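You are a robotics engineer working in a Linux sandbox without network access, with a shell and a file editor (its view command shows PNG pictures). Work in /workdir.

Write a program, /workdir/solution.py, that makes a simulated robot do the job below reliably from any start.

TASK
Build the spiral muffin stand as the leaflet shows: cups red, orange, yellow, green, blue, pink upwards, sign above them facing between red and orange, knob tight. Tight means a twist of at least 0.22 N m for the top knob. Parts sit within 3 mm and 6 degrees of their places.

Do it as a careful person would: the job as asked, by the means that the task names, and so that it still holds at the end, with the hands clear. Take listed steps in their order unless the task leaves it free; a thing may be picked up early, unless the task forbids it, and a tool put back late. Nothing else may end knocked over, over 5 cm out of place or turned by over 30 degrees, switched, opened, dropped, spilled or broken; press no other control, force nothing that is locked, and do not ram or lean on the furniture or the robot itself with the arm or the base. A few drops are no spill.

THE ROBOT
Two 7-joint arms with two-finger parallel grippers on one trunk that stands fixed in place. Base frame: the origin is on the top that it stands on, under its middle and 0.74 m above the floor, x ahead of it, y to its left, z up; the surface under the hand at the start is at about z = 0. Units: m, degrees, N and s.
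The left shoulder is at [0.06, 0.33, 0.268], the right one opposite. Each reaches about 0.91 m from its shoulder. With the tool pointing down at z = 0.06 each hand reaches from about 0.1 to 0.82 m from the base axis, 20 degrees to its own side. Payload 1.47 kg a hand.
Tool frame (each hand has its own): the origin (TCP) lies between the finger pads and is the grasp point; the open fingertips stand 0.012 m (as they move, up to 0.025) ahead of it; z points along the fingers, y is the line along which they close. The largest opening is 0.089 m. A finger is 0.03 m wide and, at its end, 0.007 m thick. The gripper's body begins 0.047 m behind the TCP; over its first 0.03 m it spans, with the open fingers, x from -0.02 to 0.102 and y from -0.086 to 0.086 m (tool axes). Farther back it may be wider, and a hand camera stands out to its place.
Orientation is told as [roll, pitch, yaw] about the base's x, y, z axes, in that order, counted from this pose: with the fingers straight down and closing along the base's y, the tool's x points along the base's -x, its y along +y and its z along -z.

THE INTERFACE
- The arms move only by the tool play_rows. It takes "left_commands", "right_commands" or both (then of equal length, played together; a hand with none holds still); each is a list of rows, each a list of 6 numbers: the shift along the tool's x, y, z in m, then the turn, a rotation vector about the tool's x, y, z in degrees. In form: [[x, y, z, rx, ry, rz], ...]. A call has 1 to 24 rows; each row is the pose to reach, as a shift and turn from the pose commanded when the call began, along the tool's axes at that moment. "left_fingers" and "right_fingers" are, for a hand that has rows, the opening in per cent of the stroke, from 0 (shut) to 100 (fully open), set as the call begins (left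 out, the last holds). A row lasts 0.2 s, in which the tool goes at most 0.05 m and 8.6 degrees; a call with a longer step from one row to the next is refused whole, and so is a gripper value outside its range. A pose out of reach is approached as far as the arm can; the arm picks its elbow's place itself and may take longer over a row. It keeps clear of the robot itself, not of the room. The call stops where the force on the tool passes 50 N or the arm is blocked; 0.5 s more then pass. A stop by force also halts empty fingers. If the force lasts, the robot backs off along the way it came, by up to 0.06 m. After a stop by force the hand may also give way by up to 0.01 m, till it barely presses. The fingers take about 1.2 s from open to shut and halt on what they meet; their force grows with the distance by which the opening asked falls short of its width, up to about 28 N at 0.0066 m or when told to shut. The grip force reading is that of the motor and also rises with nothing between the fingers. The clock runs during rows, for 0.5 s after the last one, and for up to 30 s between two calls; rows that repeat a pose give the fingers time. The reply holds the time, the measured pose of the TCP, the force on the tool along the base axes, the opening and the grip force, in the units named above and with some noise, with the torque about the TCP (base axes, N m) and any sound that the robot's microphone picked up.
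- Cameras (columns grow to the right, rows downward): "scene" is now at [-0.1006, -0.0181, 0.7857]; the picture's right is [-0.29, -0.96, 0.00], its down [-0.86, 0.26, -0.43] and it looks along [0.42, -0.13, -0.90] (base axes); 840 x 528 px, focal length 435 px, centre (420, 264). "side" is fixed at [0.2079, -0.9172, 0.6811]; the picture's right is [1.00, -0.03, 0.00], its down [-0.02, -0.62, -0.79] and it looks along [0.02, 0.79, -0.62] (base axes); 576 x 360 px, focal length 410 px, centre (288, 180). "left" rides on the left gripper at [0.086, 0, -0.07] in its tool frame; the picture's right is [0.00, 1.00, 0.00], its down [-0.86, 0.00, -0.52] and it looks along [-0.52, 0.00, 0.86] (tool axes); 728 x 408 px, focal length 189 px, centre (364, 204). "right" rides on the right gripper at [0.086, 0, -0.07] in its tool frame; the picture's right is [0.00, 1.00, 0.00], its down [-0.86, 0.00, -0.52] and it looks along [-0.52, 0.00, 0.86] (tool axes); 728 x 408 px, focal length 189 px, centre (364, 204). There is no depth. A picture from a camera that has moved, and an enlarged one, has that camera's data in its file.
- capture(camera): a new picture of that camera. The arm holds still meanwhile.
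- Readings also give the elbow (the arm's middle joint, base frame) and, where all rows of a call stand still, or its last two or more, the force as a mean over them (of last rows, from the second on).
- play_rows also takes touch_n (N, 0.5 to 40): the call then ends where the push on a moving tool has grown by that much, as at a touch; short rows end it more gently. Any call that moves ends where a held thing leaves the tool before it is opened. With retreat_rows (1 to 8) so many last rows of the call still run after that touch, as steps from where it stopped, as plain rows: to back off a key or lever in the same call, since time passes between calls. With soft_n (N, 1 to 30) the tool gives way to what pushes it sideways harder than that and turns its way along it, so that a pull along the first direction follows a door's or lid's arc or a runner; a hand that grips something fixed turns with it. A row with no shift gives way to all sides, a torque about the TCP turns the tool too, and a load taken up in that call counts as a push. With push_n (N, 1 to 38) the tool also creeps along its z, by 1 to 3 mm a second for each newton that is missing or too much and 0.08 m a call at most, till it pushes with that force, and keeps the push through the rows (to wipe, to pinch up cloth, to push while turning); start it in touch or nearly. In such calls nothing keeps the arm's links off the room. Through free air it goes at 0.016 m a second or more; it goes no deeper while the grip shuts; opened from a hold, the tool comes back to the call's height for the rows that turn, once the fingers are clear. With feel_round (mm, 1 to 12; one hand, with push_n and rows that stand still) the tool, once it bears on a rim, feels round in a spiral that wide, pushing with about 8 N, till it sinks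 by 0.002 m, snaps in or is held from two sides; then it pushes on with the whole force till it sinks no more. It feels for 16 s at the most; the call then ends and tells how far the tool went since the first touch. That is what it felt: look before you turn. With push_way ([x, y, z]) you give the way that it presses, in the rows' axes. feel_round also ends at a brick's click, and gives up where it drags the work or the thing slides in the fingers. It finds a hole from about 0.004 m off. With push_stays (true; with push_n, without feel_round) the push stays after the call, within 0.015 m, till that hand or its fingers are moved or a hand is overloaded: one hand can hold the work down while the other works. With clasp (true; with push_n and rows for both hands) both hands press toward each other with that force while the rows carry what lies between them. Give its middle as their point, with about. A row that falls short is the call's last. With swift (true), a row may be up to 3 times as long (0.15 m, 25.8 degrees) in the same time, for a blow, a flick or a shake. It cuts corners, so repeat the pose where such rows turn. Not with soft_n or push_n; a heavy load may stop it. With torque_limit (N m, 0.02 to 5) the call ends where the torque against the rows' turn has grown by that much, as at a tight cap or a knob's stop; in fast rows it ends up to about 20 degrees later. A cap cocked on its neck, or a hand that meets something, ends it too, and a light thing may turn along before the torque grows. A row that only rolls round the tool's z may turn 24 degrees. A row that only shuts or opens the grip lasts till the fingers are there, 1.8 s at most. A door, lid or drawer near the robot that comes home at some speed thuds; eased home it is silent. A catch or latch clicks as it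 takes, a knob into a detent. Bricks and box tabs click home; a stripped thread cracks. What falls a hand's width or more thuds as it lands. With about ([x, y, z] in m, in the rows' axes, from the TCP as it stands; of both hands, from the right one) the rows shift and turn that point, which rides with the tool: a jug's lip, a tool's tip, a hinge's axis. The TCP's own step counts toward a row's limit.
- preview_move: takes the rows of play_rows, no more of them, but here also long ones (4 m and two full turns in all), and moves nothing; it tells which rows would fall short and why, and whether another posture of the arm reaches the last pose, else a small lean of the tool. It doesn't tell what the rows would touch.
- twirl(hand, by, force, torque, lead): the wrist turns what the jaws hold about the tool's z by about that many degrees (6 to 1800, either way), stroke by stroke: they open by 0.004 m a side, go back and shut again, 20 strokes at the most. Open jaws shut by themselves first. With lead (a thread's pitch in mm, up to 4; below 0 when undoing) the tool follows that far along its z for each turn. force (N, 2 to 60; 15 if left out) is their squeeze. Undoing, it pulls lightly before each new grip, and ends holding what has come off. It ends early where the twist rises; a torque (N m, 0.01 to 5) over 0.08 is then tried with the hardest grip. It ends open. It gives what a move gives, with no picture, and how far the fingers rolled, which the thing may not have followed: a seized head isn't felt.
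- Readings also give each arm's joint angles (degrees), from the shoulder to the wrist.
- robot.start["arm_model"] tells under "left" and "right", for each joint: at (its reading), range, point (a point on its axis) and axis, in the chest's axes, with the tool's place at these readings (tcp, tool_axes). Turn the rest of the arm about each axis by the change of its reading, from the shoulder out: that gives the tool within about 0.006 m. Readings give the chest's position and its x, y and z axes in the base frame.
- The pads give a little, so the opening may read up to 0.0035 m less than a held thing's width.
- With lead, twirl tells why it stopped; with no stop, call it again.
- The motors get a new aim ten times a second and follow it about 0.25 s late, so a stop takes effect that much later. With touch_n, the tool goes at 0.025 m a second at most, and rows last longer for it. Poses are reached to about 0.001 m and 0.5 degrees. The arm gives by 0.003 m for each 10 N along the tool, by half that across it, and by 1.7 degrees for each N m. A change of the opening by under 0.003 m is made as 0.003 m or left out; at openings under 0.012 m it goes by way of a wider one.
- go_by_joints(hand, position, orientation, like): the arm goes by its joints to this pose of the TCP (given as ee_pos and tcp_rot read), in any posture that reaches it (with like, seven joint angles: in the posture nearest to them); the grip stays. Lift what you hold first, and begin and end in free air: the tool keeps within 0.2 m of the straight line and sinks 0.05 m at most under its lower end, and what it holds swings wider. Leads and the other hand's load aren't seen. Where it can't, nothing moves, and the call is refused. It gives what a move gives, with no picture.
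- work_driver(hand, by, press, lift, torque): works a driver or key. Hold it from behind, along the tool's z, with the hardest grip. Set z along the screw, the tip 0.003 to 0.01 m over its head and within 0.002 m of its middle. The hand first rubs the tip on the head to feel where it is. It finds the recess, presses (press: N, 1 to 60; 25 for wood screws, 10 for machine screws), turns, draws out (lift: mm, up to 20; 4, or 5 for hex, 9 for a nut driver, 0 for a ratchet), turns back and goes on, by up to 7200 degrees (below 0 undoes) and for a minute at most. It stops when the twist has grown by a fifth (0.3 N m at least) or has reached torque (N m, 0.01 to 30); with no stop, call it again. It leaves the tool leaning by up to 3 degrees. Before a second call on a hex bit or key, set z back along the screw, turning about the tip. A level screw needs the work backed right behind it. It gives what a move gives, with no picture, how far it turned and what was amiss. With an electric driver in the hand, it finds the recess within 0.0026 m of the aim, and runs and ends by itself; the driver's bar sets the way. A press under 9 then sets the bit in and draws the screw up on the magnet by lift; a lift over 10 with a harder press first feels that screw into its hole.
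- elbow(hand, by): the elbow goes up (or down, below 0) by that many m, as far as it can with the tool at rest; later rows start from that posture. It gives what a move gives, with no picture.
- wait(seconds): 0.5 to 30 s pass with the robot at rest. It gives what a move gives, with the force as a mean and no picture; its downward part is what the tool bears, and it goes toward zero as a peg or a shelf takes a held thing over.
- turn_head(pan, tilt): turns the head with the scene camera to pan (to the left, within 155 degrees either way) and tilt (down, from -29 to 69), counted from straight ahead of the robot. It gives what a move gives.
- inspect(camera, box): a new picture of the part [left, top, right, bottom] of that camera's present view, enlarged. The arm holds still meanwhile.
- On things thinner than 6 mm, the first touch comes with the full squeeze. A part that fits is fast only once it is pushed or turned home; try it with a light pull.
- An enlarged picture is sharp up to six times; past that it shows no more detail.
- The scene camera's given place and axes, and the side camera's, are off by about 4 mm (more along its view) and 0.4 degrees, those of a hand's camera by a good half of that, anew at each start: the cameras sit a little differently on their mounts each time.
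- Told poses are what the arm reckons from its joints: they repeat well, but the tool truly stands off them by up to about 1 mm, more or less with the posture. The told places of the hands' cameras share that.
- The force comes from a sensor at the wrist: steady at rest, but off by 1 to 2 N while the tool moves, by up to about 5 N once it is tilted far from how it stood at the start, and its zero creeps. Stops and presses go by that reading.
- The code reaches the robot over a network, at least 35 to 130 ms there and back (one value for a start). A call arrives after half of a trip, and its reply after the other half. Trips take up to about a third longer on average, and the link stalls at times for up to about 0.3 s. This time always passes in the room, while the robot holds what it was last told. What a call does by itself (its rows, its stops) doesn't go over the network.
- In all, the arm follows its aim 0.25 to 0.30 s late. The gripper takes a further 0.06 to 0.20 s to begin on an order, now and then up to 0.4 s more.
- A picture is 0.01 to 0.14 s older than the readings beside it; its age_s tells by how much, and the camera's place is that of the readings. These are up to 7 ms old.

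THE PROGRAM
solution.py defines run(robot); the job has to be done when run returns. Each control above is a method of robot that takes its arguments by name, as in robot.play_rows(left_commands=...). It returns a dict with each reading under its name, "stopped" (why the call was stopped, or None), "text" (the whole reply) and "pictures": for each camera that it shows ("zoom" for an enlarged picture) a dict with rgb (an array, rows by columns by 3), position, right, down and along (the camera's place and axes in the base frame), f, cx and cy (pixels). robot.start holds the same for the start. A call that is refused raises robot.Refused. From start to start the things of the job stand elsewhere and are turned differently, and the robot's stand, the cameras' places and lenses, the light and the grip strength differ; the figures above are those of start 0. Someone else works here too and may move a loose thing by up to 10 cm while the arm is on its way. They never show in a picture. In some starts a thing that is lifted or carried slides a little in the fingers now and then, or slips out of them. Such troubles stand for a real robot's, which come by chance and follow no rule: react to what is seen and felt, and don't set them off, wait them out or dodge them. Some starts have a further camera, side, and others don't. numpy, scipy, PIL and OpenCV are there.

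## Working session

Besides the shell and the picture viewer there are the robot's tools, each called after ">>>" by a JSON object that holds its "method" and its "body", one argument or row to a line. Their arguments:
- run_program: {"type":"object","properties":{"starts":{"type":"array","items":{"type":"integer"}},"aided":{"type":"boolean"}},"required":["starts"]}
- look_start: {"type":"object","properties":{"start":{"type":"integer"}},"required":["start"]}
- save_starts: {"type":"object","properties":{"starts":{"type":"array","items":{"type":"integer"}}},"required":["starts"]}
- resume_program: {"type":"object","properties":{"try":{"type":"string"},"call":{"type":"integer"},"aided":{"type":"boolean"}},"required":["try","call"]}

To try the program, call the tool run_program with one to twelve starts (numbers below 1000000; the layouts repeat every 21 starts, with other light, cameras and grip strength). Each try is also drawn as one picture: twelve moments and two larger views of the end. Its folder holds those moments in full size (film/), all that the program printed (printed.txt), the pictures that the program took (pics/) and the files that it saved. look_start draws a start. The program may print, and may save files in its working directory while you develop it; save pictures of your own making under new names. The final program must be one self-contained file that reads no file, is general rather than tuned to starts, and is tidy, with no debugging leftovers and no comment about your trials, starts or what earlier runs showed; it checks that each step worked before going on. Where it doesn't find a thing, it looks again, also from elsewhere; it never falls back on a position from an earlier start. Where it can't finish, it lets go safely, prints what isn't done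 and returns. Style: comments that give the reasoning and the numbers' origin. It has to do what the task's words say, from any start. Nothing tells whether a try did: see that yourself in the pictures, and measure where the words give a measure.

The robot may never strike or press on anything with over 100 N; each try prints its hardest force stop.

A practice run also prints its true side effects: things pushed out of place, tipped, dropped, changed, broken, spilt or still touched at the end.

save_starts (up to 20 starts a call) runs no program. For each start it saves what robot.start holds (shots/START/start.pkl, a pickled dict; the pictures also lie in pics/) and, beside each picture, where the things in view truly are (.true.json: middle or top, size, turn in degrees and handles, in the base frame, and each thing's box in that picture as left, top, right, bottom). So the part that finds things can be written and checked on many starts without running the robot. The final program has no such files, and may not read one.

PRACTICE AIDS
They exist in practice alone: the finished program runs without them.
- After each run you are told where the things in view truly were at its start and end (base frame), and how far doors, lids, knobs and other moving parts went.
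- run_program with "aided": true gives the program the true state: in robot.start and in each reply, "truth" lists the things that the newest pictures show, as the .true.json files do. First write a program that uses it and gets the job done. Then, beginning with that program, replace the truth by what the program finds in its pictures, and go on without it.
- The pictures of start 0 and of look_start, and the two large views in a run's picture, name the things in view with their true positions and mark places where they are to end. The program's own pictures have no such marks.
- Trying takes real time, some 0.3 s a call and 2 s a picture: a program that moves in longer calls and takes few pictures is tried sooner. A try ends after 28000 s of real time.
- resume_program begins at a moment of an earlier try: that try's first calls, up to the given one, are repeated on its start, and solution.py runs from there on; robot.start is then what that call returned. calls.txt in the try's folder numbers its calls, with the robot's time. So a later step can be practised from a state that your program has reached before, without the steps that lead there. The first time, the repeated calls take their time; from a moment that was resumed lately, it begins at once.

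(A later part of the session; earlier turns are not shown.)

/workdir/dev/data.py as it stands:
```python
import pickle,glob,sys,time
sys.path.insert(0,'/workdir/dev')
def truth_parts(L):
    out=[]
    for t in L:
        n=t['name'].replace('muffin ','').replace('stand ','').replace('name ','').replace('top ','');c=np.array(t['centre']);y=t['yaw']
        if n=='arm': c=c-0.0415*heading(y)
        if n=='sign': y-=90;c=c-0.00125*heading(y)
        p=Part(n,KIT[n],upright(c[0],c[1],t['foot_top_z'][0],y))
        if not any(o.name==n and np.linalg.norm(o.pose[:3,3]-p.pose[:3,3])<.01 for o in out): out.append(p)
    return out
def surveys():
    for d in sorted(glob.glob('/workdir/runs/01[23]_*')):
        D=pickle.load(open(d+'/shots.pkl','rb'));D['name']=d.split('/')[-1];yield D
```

```bash
cd /workdir; cat src/j_job.py
```

```text
# ---------------------------------------------------------------------------------------------
# The job.
# ---------------------------------------------------------------------------------------------
TWIST = 0.3  # N m for the knob: the 0.22 asked for, and a margin for the sensor
THREAD = 1.25  # mm, the pitch of the M8 stud
THREAD_LENGTH = 0.008  # the knob's way from where the thread takes it to its seat
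GUARD = 8  # N: a move in what should be free air ends at this touch, well over the sensor's errors


@dataclass
class Load:
    hand: str
    part: Part
    pose: np.ndarray  # in the tool's frame

    def outline(self):
        return apply(self.pose, self.part.kind.shape.points[::8])


class Job(Planner):
    def __init__(self, robot):
        super().__init__(robot)
        self.load = None
        self.way_out = None  # the hand that has gone down to something, its opening, and where it began
        self.zero = np.zeros(3)  # the force reading with the load in free air

    # ----- Moving -----

    def begin_visit(self, hand, joints, goal, kind):
        """Brings the hand to these joint angles, from which it can come straight down to the goal."""
        load = self.load.outline() if self.load else None
        try:
            self.travel(hand, joints, load)
            if not (self.room.descends(hand, goal, opening_for(kind), load) and self.rig.reaches(hand, goal)):
                raise NoWay(f"the {hand} hand can't get down to its place")
        except NoWay:
            self.room.barred[hand].append(goal)
            raise
        self.way_out = hand, opening_for(kind), self.rig.tool(hand)[2, 3]
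        self.track_load()

    def end_visit(self, **options):
        """Back up the straight way that the hand came down."""
        hand, _, height = self.way_out
        tool = self.rig.tool(hand)
        stop = self.rig.glide(hand, shifted(tool, max(height - tool[2, 3], 0) * UP), 0.02, **options)
        self.track_load()
        if stop:
            raise Trouble(f"the {hand} hand was stopped on its way up: {stop}")
        self.way_out = None

    def track_load(self):
        if self.load:
            part, hand = self.load.part, self.load.hand
            part.pose = self.rig.tool(hand) @ self.load.pose
            if self.rig.width(hand) < part.kind.width - 0.006:
                self.load = None
                self.upset.add(part.name)
                raise Trouble(f"the {part.name} slipped out of the fingers")

    def move_load(self, pose, *pace, **options):
        """A straight move that brings the load to that pose. Gives the reason of a stop, or None."""
        stop = self.rig.glide(self.load.hand, pose @ inverse(self.load.pose), *pace, **options)
        self.track_load()
        return stop

    # ----- Taking a part -----

    def locate(self, hand, part, reach):
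        """Measures a part on the table from close by."""
        kind, near = part.kind, [other for other in self.room.parts if other is not part and apart(other.pose, part.pose) < 0.16]
        view = self.look(hand, apply(part.pose, kind.shape.points), reach + 0.008, near)
        turns = np.arange(-30, 30, 4) if kind.period == 60 and reach > 0.005 else (-4, 0, 4) if kind.period else (0,)
        pose = search(view, kind.shape, [part.pose @ upright(0, 0, 0, angle) for angle in turns], reach, 0.001)[1]
        pose = refine([view], kind.shape, pose, on_table(kind, 0.003, 5))[0]
        trace("locate", part.name, pose, support(view, kind.shape, pose), "moved", change_of(inverse(part.pose) @ pose), truth_error(part, pose))
        trace_fit("locate " + part.name, [view], kind.shape, pose)
        if support(view, kind.shape, pose) < 0.45:
            self.refuted.append(copy.copy(part))
            raise Trouble(f"the {part.name} is not where it was seen")
        part.pose = pose

    def fetch(self, plan):
        """Takes the part and carries it to where its straight way down begins."""
        rig, hand, part, kind = self.rig, plan.hand, plan.part, plan.kind
        self.room.rests, part.kind = plan.rests, kind
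        trace("PLAN", part.name, hand, plan.cost, part.pose, "grasp", plan.grasp[:3, 2])
        part.pose = part.pose @ upright(0, 0, 0, plan.spin)
        rig.jaws(hand, opening_for(kind))
        self.begin_visit(hand, plan.fetch_joints, part.pose @ plan.grasp, kind)
        for reach, height, row in ((0.012, max(kind.height + 0.012, 0.03), 0.005), (0.004, 0.0, 0.004)):
            self.locate(hand, part, reach)
            if rig.glide(hand, shifted(part.pose @ plan.grasp, height * UP), row, touch_n=4):
                raise Trouble(f"something is in the way of the fingers at the {part.name}")
        rig.jaws(hand, 0.0)
        trace("gripped", rig.width(hand), rig.state[hand + "_grasp_force"], rig.force(hand), "off", change_of(inverse(part.pose @ plan.grasp) @ rig.tool(hand)))
        if not -0.004 < rig.width(hand) - kind.width < 0.002:
            self.refuted.append(copy.copy(part))
            raise Trouble(f"the fingers did not close on the {part.name}")
        self.load = Load(hand, part, inverse(rig.tool(hand)) @ part.pose)
        self.load.pose[1, 3] -= apply(self.load.pose, (kind.middle, 0, kind.height))[1]  # the fingers have centred it
        self.room.parts.remove(part)
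        self.end_visit()
        self.begin_visit(hand, plan.place_joints, plan.target @ plan.grasp, kind)

    def check_grip(self, view, target):
        """Measures how the load sits in the fingers. If it has slid, it is taken anew unless the fit
        is a very good one and the hand still has room at the target."""
        hand, part, pose = self.load.hand, self.load.part, self.load.pose
        frame = pose_of(apply(pose, part.kind.height * UP), turn("y", np.degrees(np.arctan2(pose[0, 2], pose[2, 2]))))
        shape = Group([Part(part.name, part.kind, pose)], frame)
        score, fitted = fit_held(view.from_tool(), shape, frame, part.kind)
        trace("in hand", part.name, change_of(inverse(frame) @ fitted), score, self.rig.width(hand), truth_error(part, view.tool @ pose))
        trace_fit("held " + part.name, [view.from_tool()], shape, fitted)
        if score < 0.4:
            raise Trouble(f"the {part.name} is not seen in the fingers as it was gripped")
        self.load.pose = fitted @ inverse(frame) @ pose
        self.track_load()
        if not alike(fitted, frame, 0.003):
            goal, opening = target @ inverse(self.load.pose), opening_for(part.kind)
            gap = self.room.hand_gaps(hand, goal[None], opening, None, self.bearers(target), HOVER - target[2, 3])[0][0]
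            if score < 0.65 or gap < 0.004 or not self.room.descends(hand, goal, opening, self.load.outline()):
                raise Trouble(f"the {part.name} has slid too far in the fingers")

    # ----- Putting it on -----

    def line_up(self, place):
        """Measures the post, or a cup's peg, from two heights, in the same pictures as the load, so
        that the camera's errors cancel. Leaves the load just over it, and gives its target."""
        part, foot, target, views = self.load.part, self.stand[0], self.stand[0].pose @ place, []
        if part.kind is CUP:
            marks = self.bearers(target)
            frame, heights = marks[0].pose @ upright(PEG_OUT, 0, PEG_SEAT, 0), (0.1, 0.055)
        else:
            marks = [other for other in self.stand[1:] if other.kind in (POST, THIN, SIGN)]
            frame, heights = foot.pose @ upright(0, 0, POST_TIP - 0.01, 0), (0.065, 0.025)
        for height in heights:
            if self.move_load(pose_of(frame[:3, 3] + height * UP, target[:3, :3]), 0.005, touch_n=GUARD):
                self.room.barred[self.load.hand].append(target @ inverse(self.load.pose))
                raise Trouble(f"something is in the way of the {part.name}")
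            shown = np.r_[apply(part.pose, part.kind.shape.points), [frame[:3, 3] - 0.02 * UP]]
            views.append(self.look(self.load.hand, shown, 0.012))
            self.check_grip(views[-1], target)
            views[-1].blockers += [(other.kind.shape, other.pose) for other in (*self.stand, part) if other not in marks]
        shape = Group(marks, frame)
        pose = search(views[0], shape, [frame], 0.008, 0.0007)[1]
        pose = refine(views, shape, pose, np.array([0.003, 0.003, 0.001, 0, 0, 0.5]))[0]
        trace("line up", part.name, change_of(inverse(frame) @ pose), *(support(view, shape, pose) for view in views))
        trace_fit("line up " + part.name, views, shape, pose)
        if max(support(view, shape, pose) for view in views) < 0.35:
            self.calibrated.clear()
            raise Trouble(f"the place for the {part.name} is not where it was seen")
        if part.kind is CUP:
            target = pose_of(pose[:3, 3], target[:3, :3])
        else:
            self.move_stand(upright(*pose[:2, 3], 0, yaw_of(pose)))
            target = shifted(foot.pose @ place, (pose[2, 3] - frame[2, 3]) * UP)
        for _ in range(2):  # the second move takes out what the first one missed
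            self.move_load(pose_of(pose[:3, 3] + 0.014 * UP, target[:3, :3]))
        return target

    def push(self):
        return self.rig.force(self.load.hand) - self.zero

    def feel_down(self, height, limit):
        """Lets the load down in steps of 2 mm at the most, till it is at that height or stands firm
        against limit newtons. The arm gives 0.25 mm a newton downwards and 0.15 sideways; each
        step gives way a little more than that to the sideways push, so the post leads the load."""
        part, stalls = self.load.part, 0
        while part.pose[2, 3] > height and stalls < 3:
            before, push = part.pose[2, 3], self.push()
            self.move_load(shifted(part.pose, 0.0002 * push * (1, 1, 0) - min(0.00025 * (limit - push[2]), 0.002) * UP))
            trace("  feel", part.pose[2, 3], self.push(), np.array(self.rig.state[self.load.hand + "_wrist_torque"]))
            stalls = stalls + 1 if before - part.pose[2, 3] < 0.0003 else 0
        return part.pose[2, 3] <= height

    def run_down(self, height, touch):
        """Lets the load down quickly, in stretches of 40 mm; tells whether it met nothing."""
        part = self.load.part
        while part.pose[2, 3] > height + 0.001:
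            way = 0.0002 * self.push() * (1, 1, 0) - min(part.pose[2, 3] - height, 0.04) * UP
            stop = self.move_load(shifted(part.pose, way), 0.005 if touch > 5 else 0.002, touch_n=touch)
            trace("  run", part.pose[2, 3], self.push(), np.array(self.rig.state[self.load.hand + "_wrist_torque"]), "touch" if stop else "")
            if stop:
                return False
        return True

    def slide_on(self, seat):
        """The post's tapered tip centres a part, but one that is turned too far stops on its
        shoulder; it is then tried 4, 8 and 12 degrees to either side."""
        part = self.load.part
        if not self.run_down(POST_SHOULDER + 0.005, 4) and part.pose[2, 3] > POST_TIP - 0.008:
            raise Trouble(f"the {part.name} has missed the post")
        for twist in (4, -8, 12, -16, 20, -24, None):
            if self.feel_down(max(POST_SHOULDER - 0.005, seat - 0.001), 8) or part.pose[2, 3] < seat + 0.001:
                break
            if twist is None:
                raise Trouble(f"the {part.name} does not go onto the post")
            self.move_load(shifted(part.pose, 0.004 * UP) @ upright(0, 0, 0, twist))
        while not self.run_down(seat + 0.003, 9):
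            if not self.feel_down(max(part.pose[2, 3] - 0.005, seat + 0.003), 12):
                self.room.barred[self.load.hand].append(shifted(self.rig.tool(self.load.hand), (seat - part.pose[2, 3]) * UP))
                raise Trouble(f"the {part.name} sticks on the post")
        if seat < POST_SHOULDER - 0.005:
            self.feel_down(seat - 0.002, 4)

    def peg_on(self, seat):
        """A cup's socket and the knob's bore find their peg from about 1.2 mm off; if the part stops
        on the peg's tip, places round that are tried."""
        part, aim = self.load.part, self.load.part.pose
        for shift in (np.zeros(3), *(0.0016 * RING[::2])):
            self.move_load(shifted(aim, shift))
            self.run_down(seat + 0.003, 3)
            if part.pose[2, 3] < seat + 0.006:
                self.feel_down(seat - 0.002, 3)
            if part.pose[2, 3] < seat + 0.002:
                return
            self.move_load(shifted(part.pose, (aim[2, 3] - part.pose[2, 3]) * UP))
        raise Trouble(f"the {part.name} does not go onto its peg")

    def screw_on(self, seat):
        """Sets the knob on the stud and turns it, three turns at a time; about six bring it home.
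        The hand drifts meanwhile, so it is set back to the knob's axis and height each time."""
        rig, hand = self.rig, self.load.hand
        self.peg_on(seat + THREAD_LENGTH)
        trace("knob touches", self.load.part.pose)
        home, self.load = shifted(rig.tool(hand), (seat - self.load.part.pose[2, 3]) * UP), None
        for height in (THREAD_LENGTH / 2, 0, 0, 0, 0, 0):
            stop = rig.call("twirl", hand=hand, by=1080, force=15, torque=TWIST, lead=THREAD)
            trace("twirl", stop, rig.tool(hand)[:3, 3], rig.state.get("fingers rolled"))
            if stop and "rose to the torque" in stop:
                return
            if stop and "nothing" in stop:
                raise Trouble("the knob has come off the stud")
            self.let_go()
            rig.glide(hand, upright(*home[:3, 3] + height * UP, yaw_of(rig.tool(hand) @ inverse(home))) @ pose_of(axes=home[:3, :3]))
        raise Trouble("the knob does not get tight")

    def let_go(self):
        self.load = None
        self.rig.jaws(*self.way_out[:2])

    def set_down(self, place):
        part = self.load.part
        self.move_load(shifted(place, 0.02 * UP))
        self.zero = self.rig.force(self.load.hand)
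        self.run_down(place[2, 3] - 0.005, 3)
        self.let_go()
        part.pose, part.kind = place, ARM if part.kind is ARM_END else part.kind
        self.room.parts.append(part)
        self.end_visit()

    def check_seat(self, hand, part, target):
        """Looks whether a part sits within the 3 mm and 6 degrees allowed; if so its step is done."""
        shape, view = part.kind.shape, self.look(hand, apply(target, part.kind.shape.points), 0.01, self.stand)
        play = (0.001, 0.001, 0.002, 2, 2, 0) if part.kind is CUP else (0.0003, 0.0003, 0.002, 0, 0.5, 2 * bool(part.kind.period))
        pose = refine([view], shape, target, np.array(play), 0.003)[0]
        shift, angle = distance(target, pose)
        trace("seat", part.name, change_of(inverse(target) @ pose), support(view, shape, pose), truth_error(part, target))
        trace_fit("seat " + part.name, [view], shape, pose)
        if support(view, shape, pose) < 0.35 or shift > 0.003 or angle > 6:
            raise Trouble(f"the {part.name} is not seen in its place")
        part.pose = upright(*target[:3, 3], yaw_of(pose))
        self.stand.append(part)
        self.room.parts.append(part)
        self.todo.remove(self.step)

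    def check_cups(self):
        """Only its weight holds a cup, so all are looked over from above before the sign, at the end
        and after any trouble. Gives those that are gone from their pegs; they are to do again."""
        eye, axes = self.stand[0].pose[:3, 3] + 0.46 * UP, [tool_axes(way, -15) for way in range(0, 360, 30)]
        cups, gone = [part for part in self.stand if part.kind is CUP], []
        hand = next((hand for hand in sorted(self.calibrated) if cups and self.place_camera(hand, [eye] * len(axes), axes)), None)
        for cup in cups if hand else ():
            view = self.look(hand, apply(cup.pose, CUP.shape.points), 0.01, [part for part in self.stand if part is not cup])
            pose = refine([view], CUP.shape, search(view, CUP.shape, [cup.pose], 0.004, 0.001)[1], np.array([0.001, 0.001, 0.002, 0, 0, 0]))[0]
            trace("cup", cup.name, change_of(inverse(cup.pose) @ pose), view.shows(cup), support(view, CUP.shape, pose))
            trace_fit("cup", [view], CUP.shape, pose)
            if view.shows(cup) > 0.5 and support(view, CUP.shape, pose) < 0.35:
                self.stand.remove(cup)
                self.todo.append(TURNS[cup.name])
                self.upset.add(cup.name)
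                gone.append(cup.name)
        return gone

    def put_on(self):
        hand, part = self.load.hand, self.load.part
        target = self.line_up(STEPS[self.step][1])
        self.zero = self.rig.force(hand)
        if part.kind is KNOB:
            self.screw_on(target[2, 3])
        elif part.kind is CUP:
            self.peg_on(target[2, 3])
        else:
            self.slide_on(target[2, 3])
        self.let_go()
        self.rig.glide(hand, shifted(self.rig.tool(hand), 0.05 * UP), 0.015)
        self.check_seat(hand, part, target)
        self.end_visit()
        if self.step in (TURNS["sign"], len(STEPS)) and (gone := self.check_cups()):
            raise Trouble(f"the {gone[0]} is no longer on its peg")

    # ----- The whole job -----

    def shift_stand(self, pose):
        """Carries the stand by two flats at the top of its post, 4 mm over the table."""
        rig, foot, options = self.rig, self.stand[0], []
        grasps = np.array([pose_of(POST_SHOULDER * UP, tool_axes(azimuth, 0)) for azimuth in range(30, 360, 60)])
        for hand in HANDS:
            (costs, entries), (onward, _) = (self.room.visits(hand, place @ grasps, 0.08, opening_for(POST), spared=self.stand)
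                                             for place in (foot.pose, pose))
            options += zip(costs + onward, [hand] * len(grasps), entries, grasps)
        cost, hand, joints, grasp = min(options, key=lambda option: option[0])
        if np.isinf(cost):
            return False
        rig.jaws(hand, opening_for(POST))
        self.begin_visit(hand, joints, foot.pose @ grasp, POST)
        if rig.glide(hand, foot.pose @ grasp, 0.005, touch_n=4):
            raise Trouble("something is in the way of the fingers at the post")
        rig.jaws(hand, 0.0)
        trace("post gripped", rig.width(hand), rig.force(hand))
        self.calibrated.clear()
        # The stand weighs 13 N, so the table has it back once the push has grown by 8 N.
        for place, lift, options in ((foot.pose, 0.004, {}), (pose, 0.004, {}), (pose, -0.008, {"touch_n": 8})):
            stop = rig.glide(hand, shifted(place @ grasp, lift * UP), 0.002, **options)
            trace("  carried", rig.tool(hand), rig.width(hand), rig.force(hand), np.array(rig.state[hand + "_wrist_torque"]))
            self.move_stand(upright(*rig.tool(hand)[:2, 3], 0, yaw_of(rig.tool(hand) @ inverse(grasp))))
            if stop and not options:
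                raise Trouble(f"the stand could not be carried: {stop}")
        self.let_go()
        self.end_visit()
        return True

    def free_hands(self):
        """Back into free air with empty hands; a load goes back onto the table."""
        with contextlib.suppress(Trouble):
            self.track_load()
            if self.way_out and self.load:
                self.end_visit(touch_n=12)  # what sticks on the post is left there, or the stand would be lifted
        if self.way_out:
            self.let_go()
            self.end_visit()
        if self.load:
            hand, kind = self.load.hand, self.load.part.kind
            places = self.free_places(kind)[:100]
            costs, entries = self.room.visits(hand, places @ inverse(self.load.pose), LIFT, opening_for(kind),
                                              np.array([self.load.outline()] * len(places)))
            if not np.isfinite(costs.min()):
                raise Trouble(f"there is no place to put the {self.load.part.name} down")
            self.begin_visit(hand, entries[costs.argmin()], places[costs.argmin()] @ inverse(self.load.pose), kind)
            self.set_down(places[costs.argmin()])

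    def recount(self):
        """If the next part is missing from the table, it may have slid into its place on the stand."""
        name, place = STEPS[self.step]
        if name != "knob" and sum(part.name == name for part in self.loose) <= TURNS[name] - self.step:
            target, ways = self.stand[0].pose @ place, np.arange(0, 360, 30.0)
            eyes = target[:3, 3] * (1, 1, 0) - 0.12 * heading(ways) + 0.35 * UP
            for hand in sorted(self.calibrated):
                if self.place_camera(hand, eyes, [tool_axes(way, 0) for way in ways]):
                    with contextlib.suppress(Trouble):
                        return self.check_seat(hand, Part(name, KIT[name], target), target)

    def get_ready(self):
        """At the start and after any trouble: empty hands, and a new look at everything."""
        self.free_hands()
        if not self.stand:
            self.first_look()
        self.choose_rests()
        self.check_cups()
        self.survey([STEPS[step][0] for step in self.todo])
        self.recount()
        if self.step < 2:
            self.choose_spiral()
        if (place := self.roomier_place()) is not None and self.shift_stand(place):
            self.get_ready()

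    def build(self):
        """Goes on for as long as eight attempts or moves at the most lead to each further step."""
        ready, attempts = False, [0] * len(STEPS)
        while self.todo:
            plan, attempts[self.step] = None, attempts[self.step] + 1
            try:
                if not ready:
                    self.get_ready()
                    ready = True
                plan = self.next_move()
                self.fetch(plan)
                if stands_on_table(plan.target):
                    self.set_down(plan.target)
                    ready = not plan.kind.fallen
                else:
                    self.put_on()
            except Trouble as trouble:
                trace("TROUBLE", trouble)
                ready = False
                if plan and not isinstance(trouble, NoWay):
                    self.upset.add(plan.part.name)
                if self.todo and attempts[self.step] >= 8:
                    raise


def run(robot):
    job = Job(robot)
    try:
        job.build()
        print("The muffin stand is built.")
    except Trouble as trouble:
        print(f"Gave up: {trouble}. Not done: {', '.join(STEPS[step][0] for step in sorted(job.todo))}.")
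    for tidy in (job.free_hands, *(functools.partial(job.rest, hand) for hand in HANDS)):
        with contextlib.suppress(Trouble):
            tidy()
```

```bash
cd /workdir; ls runs/039_start60 | head -50; cut -c1-260 runs/039_start60/log.txt | grep -v route | head -90
```

```text
calls.txt
film
film.png
fit001.jpg
fit001.pkl
fit002.jpg
fit003.jpg
fit004.jpg
fit005.jpg
fit006.jpg
fit007.jpg
fit007.pkl
fit008.jpg
fit008.pkl
fit009.jpg
fit010.jpg
fit011.jpg
fit012.jpg
fit013.jpg
fit014.jpg
fit014.pkl
fit015.jpg
fit016.jpg
fit017.jpg
fit017.pkl
fit018.jpg
fit018.pkl
fit019.jpg
fit020.jpg
fit021.jpg
fit022.jpg
fit022.pkl
fit023.jpg
fit023.pkl
fit024.jpg
fit025.jpg
fit026.jpg
fit026.pkl
fit027.jpg
fit028.jpg
fit029.jpg
fit030.jpg
fit030.pkl
fit031.jpg
fit031.pkl
fit032.jpg
fit033.jpg
fit034.jpg
fit035.jpg
fit035.pkl
  18.1 #16    watch left 0.6303 0.6254 1 0.7507 [-0.003 0]
  32.4 #35 calibrate left <291.3 -0.5 0.0 y-29.8 l0.0> [831.34 836.46 907.38 mm 0.84 0.90 0.89] [0.20 -0.23 2.87 mm 0.17 -0.14 0.02]
  42.9 #46    watch right 0.6721 0.6322 1 0.7636 [-0.003 0.001]
  57.4 #65 calibrate right <289.9 0.1 0.0 y-30.0 l0.0> [938.26 918.45 970.51 mm 0.95 0.91 0.87] [-1.13 2.62 1.92 mm 0.51 0.46 0.22]
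  60.3 #69 stock 2 views; missing [] errors [] fallen []
  60.3 #69 spiral 0 [0.5, 0.5, 0.5, 0.5, 0.5, 0.4, 0.4]
  60.3 #69 spiral 60 [0.5, 0.5, 0.5, 0.5, 0.5, 0.4, 0.4]
  60.3 #69 spiral 120 [0.5, 0.5, 0.5, 0.5, 0.5, 0.4, 0.4]
  60.3 #69 spiral 180 [0.6, 0.5, 0.5, 0.5, 0.5, 0.4, 0.4]
  60.3 #69 spiral 240 [0.6, 0.5, 0.5, 0.5, 0.5, 0.4, 0.4]
  60.3 #69 spiral 300 [0.5, 0.5, 0.5, 0.5, 0.5, 0.4, 0.4]
  60.3 #69 spiral 0 [0.5, 0.5, 0.5, 0.5, 0.5, 0.4, 0.4]
  60.3 #69 PLAN thick collar left 1.365 <129.2 -71.1 0.0 y40.0 l0.0> grasp [-0.5332 0.3078 -0.788]
  99.3 #74    swing off left [50 2 14 107 13 99 20] [42 2 23 107 12 99 20]
 101.7 #79 locate thick collar <130.3 -72.4 0.0 y-14.0 l0.0> 0.6019 moved [1.53 -0.87 0.00 mm 0.00 0.00 6.00] 
 104.9 #81 locate thick collar <131.4 -73.2 0.0 y-11.0 l0.0> 0.3873 moved [1.29 -0.56 0.00 mm 0.00 0.00 3.05] 
 104.9 #81 TROUBLE the thick collar is not where it was seen
 126.6 #99 stock 3 views; missing [] errors [] fallen []
 126.6 #99 spiral 0 [0.5, 0.5, 0.5, 0.5, 0.5, 0.4, 0.4]
 126.6 #99 spiral 60 [0.5, 0.5, 0.5, 0.5, 0.5, 0.4, 0.4]
 126.6 #99 spiral 120 [0.5, 0.5, 0.5, 0.5, 0.5, 0.4, 0.4]
 126.6 #99 spiral 180 [0.6, 0.5, 0.5, 0.5, 0.5, 0.4, 0.4]
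 126.6 #99 spiral 240 [0.6, 0.5, 0.5, 0.5, 0.5, 0.4, 0.4]
 126.6 #99 spiral 300 [0.5, 0.5, 0.5, 0.5, 0.5, 0.4, 0.4]
 126.6 #99 spiral 0 [0.5, 0.5, 0.5, 0.5, 0.5, 0.4, 0.4]
 126.6 #99 PLAN thick collar left 1.36 <129.6 -70.8 0.0 y40.0 l0.0> grasp [-0.5332 0.3078 -0.788]
 162.8 #103    swing off left [34 7 12 80 5 114 15] [27 7 19 80 4 114 16]
 165.9 #108 locate thick collar <130.7 -72.5 0.0 y-14.0 l0.0> 0.5476 moved [1.64 -1.15 0.00 mm 0.00 0.00 6.03] 
 168.9 #110 locate thick collar <131.5 -73.0 0.0 y-14.3 l0.0> 0.439 moved [0.86 -0.38 0.00 mm 0.00 0.00 -0.30] 
 168.9 #110 TROUBLE the thick collar is not where it was seen
 182.9 #125 stock 2 views; missing [] errors [] fallen [('thick collar', 0, '<133.7 -65.2 0.0 y61.5 l0.0>')]
 182.9 #125 spiral 0 [0.5, 0.5, 0.5, 0.5, 0.5, 0.4, 0.4]
 182.9 #125 spiral 60 [0.5, 0.5, 0.5, 0.5, 0.5, 0.4, 0.4]
 182.9 #125 spiral 120 [0.5, 0.5, 0.5, 0.5, 0.5, 0.4, 0.4]
 182.9 #125 spiral 180 [0.6, 0.5, 0.5, 0.5, 0.5, 0.4, 0.4]
 182.9 #125 spiral 240 [0.6, 0.5, 0.5, 0.5, 0.5, 0.4, 0.4]
 182.9 #125 spiral 300 [0.5, 0.5, 0.5, 0.5, 0.5, 0.4, 0.4]
 182.9 #125 spiral 0 [0.5, 0.5, 0.5, 0.5, 0.5, 0.4, 0.4]
 182.9 #125 PLAN thick collar left 2.786 <133.7 -65.2 0.0 y61.5 l0.0> grasp [0.309 0 -0.9511]
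 221.0 #131    swing off left [35 -3 13 77 -18 109 -15] [40 -3 8 77 -19 109 -15]
 223.6 #136 locate thick collar <132.2 -67.7 0.0 y58.6 l0.0> 0.4148 moved [-2.86 0.14 0.00 mm 0.00 0.00 -2.86] 
 223.6 #136 TROUBLE the thick collar is not where it was seen
 231.0 #141    swing off left [22 -67 12 113 10 118 14] [79 -58 6 114 -9 117 58]
 248.3 #155 stock 3 views; missing [] errors [] fallen []
 248.3 #155 spiral 0 [0.5, 0.5, 0.5, 0.5, 0.5, 0.4, 0.4]
 248.3 #155 spiral 60 [0.5, 0.5, 0.5, 0.5, 0.5, 0.4, 0.4]
 248.3 #155 spiral 120 [0.5, 0.5, 0.5, 0.5, 0.5, 0.4, 0.4]
 248.3 #155 spiral 180 [0.6, 0.5, 0.5, 0.5, 0.5, 0.4, 0.4]
 248.3 #155 spiral 240 [0.6, 0.5, 0.5, 0.5, 0.5, 0.4, 0.4]
 248.3 #155 spiral 300 [0.5, 0.5, 0.5, 0.5, 0.5, 0.4, 0.4]
 248.3 #155 spiral 0 [0.5, 0.5, 0.5, 0.5, 0.5, 0.4, 0.4]
 248.3 #155 PLAN thick collar left 1.364 <129.6 -71.1 0.0 y40.0 l0.0> grasp [-0.5332 0.3078 -0.788]
 282.7 #158    swing off left [9 -7 11 64 -3 129 14] [5 -6 15 63 -2 129 14]
 289.1 #165 locate thick collar <130.5 -72.5 0.0 y-13.9 l0.0> 0.6351 moved [1.33 -0.95 0.00 mm 0.00 0.00 6.07] 
 291.6 #167 locate thick collar <131.4 -73.0 0.0 y-14.0 l0.0> 0.3941 moved [1.04 -0.27 0.00 mm 0.00 0.00 -0.14] 
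 291.6 #167 TROUBLE the thick collar is not where it was seen
 311.3 #185 stock 3 views; missing [] errors [] fallen [('thick collar', 0, '<133.4 -65.9 0.0 y61.5 l0.0>')]
 311.3 #185 spiral 0 [0.5, 0.5, 0.5, 0.5, 0.5, 0.4, 0.4]
 311.3 #185 spiral 60 [0.5, 0.5, 0.5, 0.5, 0.5, 0.4, 0.4]
 311.3 #185 spiral 120 [0.5, 0.5, 0.5, 0.5, 0.5, 0.4, 0.4]
 311.3 #185 spiral 180 [0.6, 0.5, 0.5, 0.5, 0.5, 0.4, 0.4]
 311.3 #185 spiral 240 [0.6, 0.5, 0.5, 0.5, 0.5, 0.4, 0.4]
 311.3 #185 spiral 300 [0.5, 0.5, 0.5, 0.5, 0.5, 0.4, 0.4]
 311.3 #185 spiral 0 [0.5, 0.5, 0.5, 0.5, 0.5, 0.4, 0.4]
 311.3 #185 PLAN thick collar left 2.759 <133.4 -65.9 0.0 y61.5 l0.0> grasp [0.309 0 -0.9511]
 352.4 #195 locate thick collar <132.1 -67.4 0.0 y63.0 l0.0> 0.4449 moved [-1.95 0.40 0.00 mm 0.00 0.00 1.48] 
 352.4 #195 TROUBLE the thick collar is not where it was seen
 359.3 #200    swing off left [8 -62 14 114 14 112 3] [37 -58 9 115 2 108 24]
 377.4 #214 stock 3 views; missing [] errors [] fallen []
 377.4 #214 spiral 0 [0.5, 0.5, 0.5, 0.5, 0.5, 0.4, 0.4]
 377.4 #214 spiral 60 [0.5, 0.5, 0.5, 0.5, 0.5, 0.4, 0.4]
 377.4 #214 spiral 120 [0.5, 0.5, 0.5, 0.5, 0.5, 0.4, 0.4]
 377.4 #214 spiral 180 [0.6, 0.5, 0.5, 0.5, 0.5, 0.4, 0.4]
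 377.4 #214 spiral 240 [0.6, 0.5, 0.5, 0.5, 0.5, 0.4, 0.4]
 377.4 #214 spiral 300 [0.5, 0.5, 0.5, 0.5, 0.5, 0.4, 0.4]
 377.4 #214 spiral 0 [0.5, 0.5, 0.5, 0.5, 0.5, 0.4, 0.4]
 377.4 #214 PLAN thick collar left 1.36 <129.6 -71.2 0.0 y40.0 l0.0> grasp [-0.5332 0.3078 -0.788]
 416.7 #224 locate thick collar <130.4 -72.3 0.0 y-14.0 l0.0> 0.5905 moved [1.15 -0.75 0.00 mm 0.00 0.00 6.05] 
 419.1 #226 locate thick collar <131.8 -73.5 0.0 y-18.6 l0.0> 0.3971 moved [1.58 -0.82 0.00 mm 0.00 0.00 -4.62] 
 419.1 #226 TROUBLE the thick collar is not where it was seen
 444.1 #244 stock 3 views; missing [] errors [] fallen [('thick collar', 0, '<133.4 -65.6 0.0 y62.1 l0.0>')]
 444.1 #244 spiral 0 [0.5, 0.5, 0.5, 0.5, 0.5, 0.4, 0.4]
 444.1 #244 spiral 60 [0.5, 0.5, 0.5, 0.5, 0.5, 0.4, 0.4]
 444.1 #244 spiral 120 [0.5, 0.5, 0.5, 0.5, 0.5, 0.4, 0.4]
 444.1 #244 spiral 180 [0.6, 0.5, 0.5, 0.5, 0.5, 0.4, 0.4]
 444.1 #244 spiral 240 [0.6, 0.5, 0.5, 0.5, 0.5, 0.4, 0.4]
 444.1 #244 spiral 300 [0.5, 0.5, 0.5, 0.5, 0.5, 0.4, 0.4]
 444.1 #244 spiral 0 [0.5, 0.5, 0.5, 0.5, 0.5, 0.4, 0.4]
 444.1 #244 PLAN thick collar left 2.743 <133.4 -65.6 0.0 y62.1 l0.0> grasp [0.309 0 -0.9511]
 479.7 #248    swing off left [14 9 30 79 -21 112 -7] [18 8 24 79 -20 112 -8]
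```

```bash
cd /workdir; cat dev/hooks.py dev/load.py dev/off.py dev/fits.py
```

```text
import pickle, time, traceback
_LOG = open("log.txt", "w"); _S = {"rig": None, "truth": {}, "n": 0, "t0": time.time()}
def _fmt(a):
    if isinstance(a, np.ndarray):
        if a.shape == (4, 4): return "<%.1f %.1f %.1f y%.1f l%.1f>" % (*a[:3, 3] * 1000, yaw_of(a), lean_of(a))
        if a.shape == (6,): return "[%.2f %.2f %.2f mm %.2f %.2f %.2f]" % (*a[:3] * 1000, *a[3:])
        return "[" + " ".join("%.4g" % x for x in a.ravel().round(4)) + "]"
    return "%.4g" % a if isinstance(a, (float, np.floating)) else str(a)
def trace(*a):
    r = _S["rig"]; _LOG.write("%6.1f #%d %s\n" % (r.state["time"] if r else 0, _S.get("calls", 0), " ".join(map(_fmt, a)))); _LOG.flush()
def trace_fit(tag, views, shape, pose):
    for v in views:
        im = v.rgb[..., ::-1].copy()
        for u in v.edges(shape, pose)[1]: cv2.circle(im, (int(round(u[0] * 4)), int(round(u[1] * 4))), 4, (0, 255, 0), -1, cv2.LINE_AA, 2)
        _S["n"] += 1; cv2.putText(im, "%d %s" % (_S["n"], tag), (3, 16), 0, .6, (0, 255, 255), 2); cv2.imwrite("fit%03d.jpg" % _S["n"], im, [1, 88])
    keep = [dict(rgb=cv2.imencode(".png", v.rgb)[1], f=v.f, centre=v.centre, told=v.told, pose=v.pose, wood=v.wood, camera=v.camera, balls=v.balls,
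                 blockers=[(_name_of(s), p) for s, p in v.blockers]) for v in views]
    members = [(_name_of(s), p) for s, p in getattr(shape, "members", [(shape, np.eye(4))])]
    pickle.dump(dict(tag=tag, views=keep, members=members, pose=pose, truth=_S["rig"].state.get("truth")), open("fit%03d.pkl" % _S["n"], "wb"))
def _name_of(shape):
    for n, k in {**KIT, "post": POST}.items():
        if k.shape is shape: return n
        for i, f in enumerate(FALLEN.get(k, ())):
            if f.shape is shape: return ("fallen", n, i)
    return ("hand", [o for o in np.arange(0, 91) / 1000 if _S["hands"].get(round(o, 3)) is shape])
_S["hands"] = {}
_hand_shape = hand_shape
def hand_shape(o):
    _S["hands"][round(o, 3)] = _hand_shape(o); return _hand_shape(o)
def trace_stock(found, names, views):
    miss = list(names); [miss.remove(p.name) for p in found]; E = []
    for p in found:
        c = [t for t in _S["truth"].values() if p.name in t["name"]]
        if c: E.append(min(np.linalg.norm(np.array(t["centre"][:2]) - apply(p.pose, (0.0415 if p.name == "arm" else 0, 0, 0))[:2]) for t in c) * 1000)
    trace("stock", len(views), "views; missing", miss, "errors", np.round(E, 1), "fallen", [(p.name, FALLEN[KIT[p.name]].index(p.kind), _fmt(p.pose)) for p in found if p.kind.fallen])
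    for v in views:
        im = v.rgb[..., ::-1].copy()
        for p in found:
            for u in v.edges(p.kind.shape, p.pose)[1][::3]: cv2.circle(im, (int(round(u[0] * 4)), int(round(u[1] * 4))), 2, (0, 255, 0), -1, cv2.LINE_AA, 2)
        _S["n"] += 1; cv2.putText(im, "%d stock" % _S["n"], (3, 16), 0, .6, (0, 255, 255), 2); cv2.imwrite("fit%03d.jpg" % _S["n"], im, [1, 88])
_call = Rig.call
def _logged_call(self, control, **arguments):
    _S["rig"] = self; _S["calls"] = _S.get("calls", 0) + 1
    stop = _call(self, control, **arguments)
    if control in ("capture", "inspect"):
        for t in self.state.get("truth") or []: _S["truth"][(t["name"], tuple(np.round(t["centre"], 2)))] = t
    if stop and "as much as was asked" not in stop: trace("   STOP", control, stop)
    if "sound" in self.state and self.state["sound"]: trace("   SOUND", self.state.pop("sound"))
    return stop
Rig.call = _logged_call
_run = run
def run(robot):
    try: _run(robot)
    except Exception: trace(traceback.format_exc()); print("EXC", traceback.format_exc()[-300:])
    trace("END real %.0f s" % (time.time() - _S["t0"]))
def truth_error(part, pose):
    L = [t for t in _S["rig"].state.get("truth") or [] if part.name.split()[0] in t["name"] and part.name.split()[-1] in t["name"]]
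    if not L or part.kind.fallen: return ""
    k = part.kind; P = k.shape.points; c = apply(pose, (0.0415 if k is ARM else 0.00125 if k is SIGN else 0, 0, P[:, 2].max() / 2))
    t = min(L, key=lambda t: np.linalg.norm(t["centre"] - c)); d = (np.array(t["centre"]) - c) * 1000
    return "TRUE(%.1f %.1f %.1f y%.1f)" % (*d, wrap(t["yaw"] - 90 * (k is SIGN) - yaw_of(pose), k.period) if k.period else 0)
def trace_swing(hand, goal, actual):
    if np.abs(goal - actual).max() > 4: trace("   swing off", hand, goal.round(), actual.round())
def trace_watch(view, shape, old, pose, here, there, shown, rim):
    _S.setdefault("watch", []).append((here, there))
    if there > here + 0.05 or here < 0.3 or view.camera != "scene":
        trace("   watch", view.camera, here, there, shown, rim, (pose - old)[:2, 3]); trace_fit("watch", [view], shape, pose)
_run2 = run
def run(robot):
    _run2(robot); W = np.array(_S.get("watch", [(0, 0)])); trace("watch here min/med", W[:, 0].min(), np.median(W[:, 0]), "gain max", (W[:, 1] - W[:, 0]).max())
_next_move = Planner.next_move
def _saved_move(self):
    r = self.rig
    pickle.dump(dict(parts=[(p.name, p.pose, self.stand.index(p) if p in self.stand else -1, FALLEN[KIT[p.name]].index(p.kind) if p.kind.fallen else -1) for p in self.room.parts], upset=self.upset, mounts=r.mounts, rests=self.room.rests, 
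                     heights=self.room.heights, state={k: v for k, v in r.state.items() if k != "pictures"}, calibrated=self.calibrated), open("state%03d.pkl" % _S["calls"], "wb"))
    if not _S.get("saved"): _S["saved"] = 1; pickle.dump(dict(r.robot.start), open("start.pkl", "wb"))
    return _next_move(self)
Planner.next_move = _saved_move
def restore(robot, folder, call, cls=None):
    class Wrapped:
        start = pickle.load(open(folder + "/start.pkl", "rb"))
        def __getattr__(s, k): return getattr(robot, k)
    D = pickle.load(open(folder + "/state%03d.pkl" % call, "rb")); J = (cls or Job)(Wrapped()); K = {**KIT, "post": POST}
    J.rig.state.update(D["state"]); J.rig.mounts = D["mounts"]; J.room.rests = D["rests"]; J.calibrated = D["calibrated"]; J.room.set_clutter(D["heights"])
    J.upset = D.get("upset", set()); J.room.parts = [Part(d[0], K[d[0]] if len(d) < 4 or d[3] < 0 else FALLEN[K[d[0]]][d[3]], d[1]) for d in D["parts"]]; J.stand = [p for i, p in sorted((d[2], p) for d, p in zip(D["parts"], J.room.parts) if d[2] >= 0)]; J.todo = J.todo[len(J.stand) - 2:]
    return J
import glob as _g
for _f in sorted(_g.glob('/workdir/src/*.py')): exec(compile(open(_f).read(),_f,'exec'))
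exec(open('/workdir/dev/data.py').read())
def draw(view,shape,pose,im=None,col=(0,255,0),k=1):
    im=cv2.resize(view.rgb[...,::-1],None,fx=k,fy=k,interpolation=cv2.INTER_CUBIC) if im is None else im
    for u in (view.edges(shape,pose)[1]+.5)*k-.5: cv2.circle(im,(int(round(u[0]*4)),int(round(u[1]*4))),3,col,-1,cv2.LINE_AA,2)
    return im
def tile(ims,c,w=None,out='/tmp/a.png'):
    w=w or ims[0].shape[1];h=int(w*ims[0].shape[0]/ims[0].shape[1]);ims=[cv2.resize(i,(w,h),interpolation=cv2.INTER_AREA) for i in ims]
    while len(ims)%c: ims.append(ims[0]*0)
    cv2.imwrite(out,np.vstack([np.hstack(ims[i:i+c]) for i in range(0,len(ims),c)]))
class FakeRobot:
    def __init__(s,start): s.start=start
def replay(D):
    """views of a recorded survey, with the robot as blocker"""
    rig=Rig(FakeRobot(D['start']));room=Room(rig);V=[]
    for s in D['shots']:
        rig.state.update(s['state']);v=View(s['pic'],s['cam'],wood=rig.lenses[s['cam']].wood);v.tag=s['tag']
        v.balls=np.concatenate([room.trunk]+[b for h in HANDS for b in room.body(h,rig.joints(h))[:1 if h==s['cam'] else 2]])
        v.balls=v.balls[np.linalg.norm(v.balls[:,:3]-v.pose[:3,3],axis=1)>v.balls[:,5]+0.03]
        if s['cam'] in HANDS: v.blockers=[(hand_shape(rig.opening(s['cam'])),rig.tool(s['cam']))]
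        V.append(v)
    return rig,room,V
def load_fit(path):
    D=pickle.load(open(path,'rb'));V=[];K={**KIT,'post':POST}
    sh=lambda n:K[n].shape if isinstance(n,str) else FALLEN[K[n[1]]][n[2]].shape if n[0]=='fallen' else hand_shape(float(n[1][0]))
    for d in D['views']:
        t=d['told'];v=View(dict(rgb=cv2.imdecode(d['rgb'],1),f=d['f'],cx=d['centre'][0]+.5,cy=d['centre'][1]+.5,position=t[:3,3],right=t[:3,0],down=t[:3,1],along=t[:3,2]),d['camera'],wood=d['wood'])
        v.pose=d['pose'];v.balls=d['balls'];v.blockers=[(sh(n),p) for n,p in d['blockers']];V.append(v)
    G=Group.__new__(Group);G.members=[(sh(n),p) for n,p in D['members']]
    D.update(views=V,shape=G);return D
exec(open('/workdir/dev/load.py').read())
def trace(*a): pass
def offline(run,call,cls=None):
    folder='/workdir/runs/'+run;D=pickle.load(open(folder+'/state%03d.pkl'%call,'rb'));J=(cls or Job)(FakeRobot(pickle.load(open(folder+'/start.pkl','rb'))));K={**KIT,'post':POST}
    J.rig.state.update(D['state']);J.rig.mounts=D['mounts'];J.room.rests=D['rests'];J.calibrated=D['calibrated'];J.room.set_clutter(D['heights'])
    J.room.parts=[Part(d[0],K[d[0]] if len(d)<4 or d[3]<0 else FALLEN[K[d[0]]][d[3]],d[1]) for d in D['parts']];J.stand=[p for i,p in sorted((d[2],p) for d,p in zip(D['parts'],J.room.parts) if d[2]>=0)];J.todo=J.todo[len(J.stand)-2:]
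    return J
def show(p): return '%s %s cost %.1f part (%.0f %.0f y%.0f) -> (%.0f %.0f %.0f y%.0f l%.0f) tool z %s'%(p.part.name,p.hand,p.cost,*p.part.pose[:2,3]*1000,yaw_of(p.part.pose),*p.target[:3,3]*1000,yaw_of(p.target),lean_of(p.target),p.grasp[:3,2].round(2))
import sys,glob,cv2,numpy as np
d=sys.argv[1];d=d if '/' in d else sorted(glob.glob(f'/workdir/runs/{d}*'))[-1]
F=sorted(glob.glob(d+'/fit*.jpg'))
if len(sys.argv)>2: F=[f for f in F if int(f[-7:-4]) in eval(sys.argv[2])]
c=2 if len(F)<=4 else 3 if len(F)<=12 else 4 if len(F)<=24 else 6
w=min(728,1820//c);h=w*408//728
ims=[cv2.resize(cv2.imread(f),(w,h),interpolation=cv2.INTER_AREA) for f in F]
while len(ims)%c: ims.append(ims[0]*0)
cv2.imwrite('/tmp/a.png',np.vstack([np.hstack(ims[i:i+c]) for i in range(0,len(ims),c)]))
```

```bash
cd /workdir; python dev/fits.py 039_start60 "[11,12,13,14,17,18,22,23,26]"; ls runs/039_start60/*.pkl | head -20
```

```text
runs/039_start60/fit001.pkl
runs/039_start60/fit007.pkl
runs/039_start60/fit008.pkl
runs/039_start60/fit014.pkl
runs/039_start60/fit017.pkl
runs/039_start60/fit018.pkl
runs/039_start60/fit022.pkl
runs/039_start60/fit023.pkl
runs/039_start60/fit026.pkl
runs/039_start60/fit030.pkl
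runs/039_start60/fit031.pkl
runs/039_start60/fit035.pkl
runs/039_start60/fit039.pkl
runs/039_start60/fit040.pkl
runs/039_start60/fit044.pkl
runs/039_start60/fit048.pkl
runs/039_start60/fit049.pkl
runs/039_start60/start.pkl
runs/039_start60/state069.pkl
runs/039_start60/state099.pkl
```

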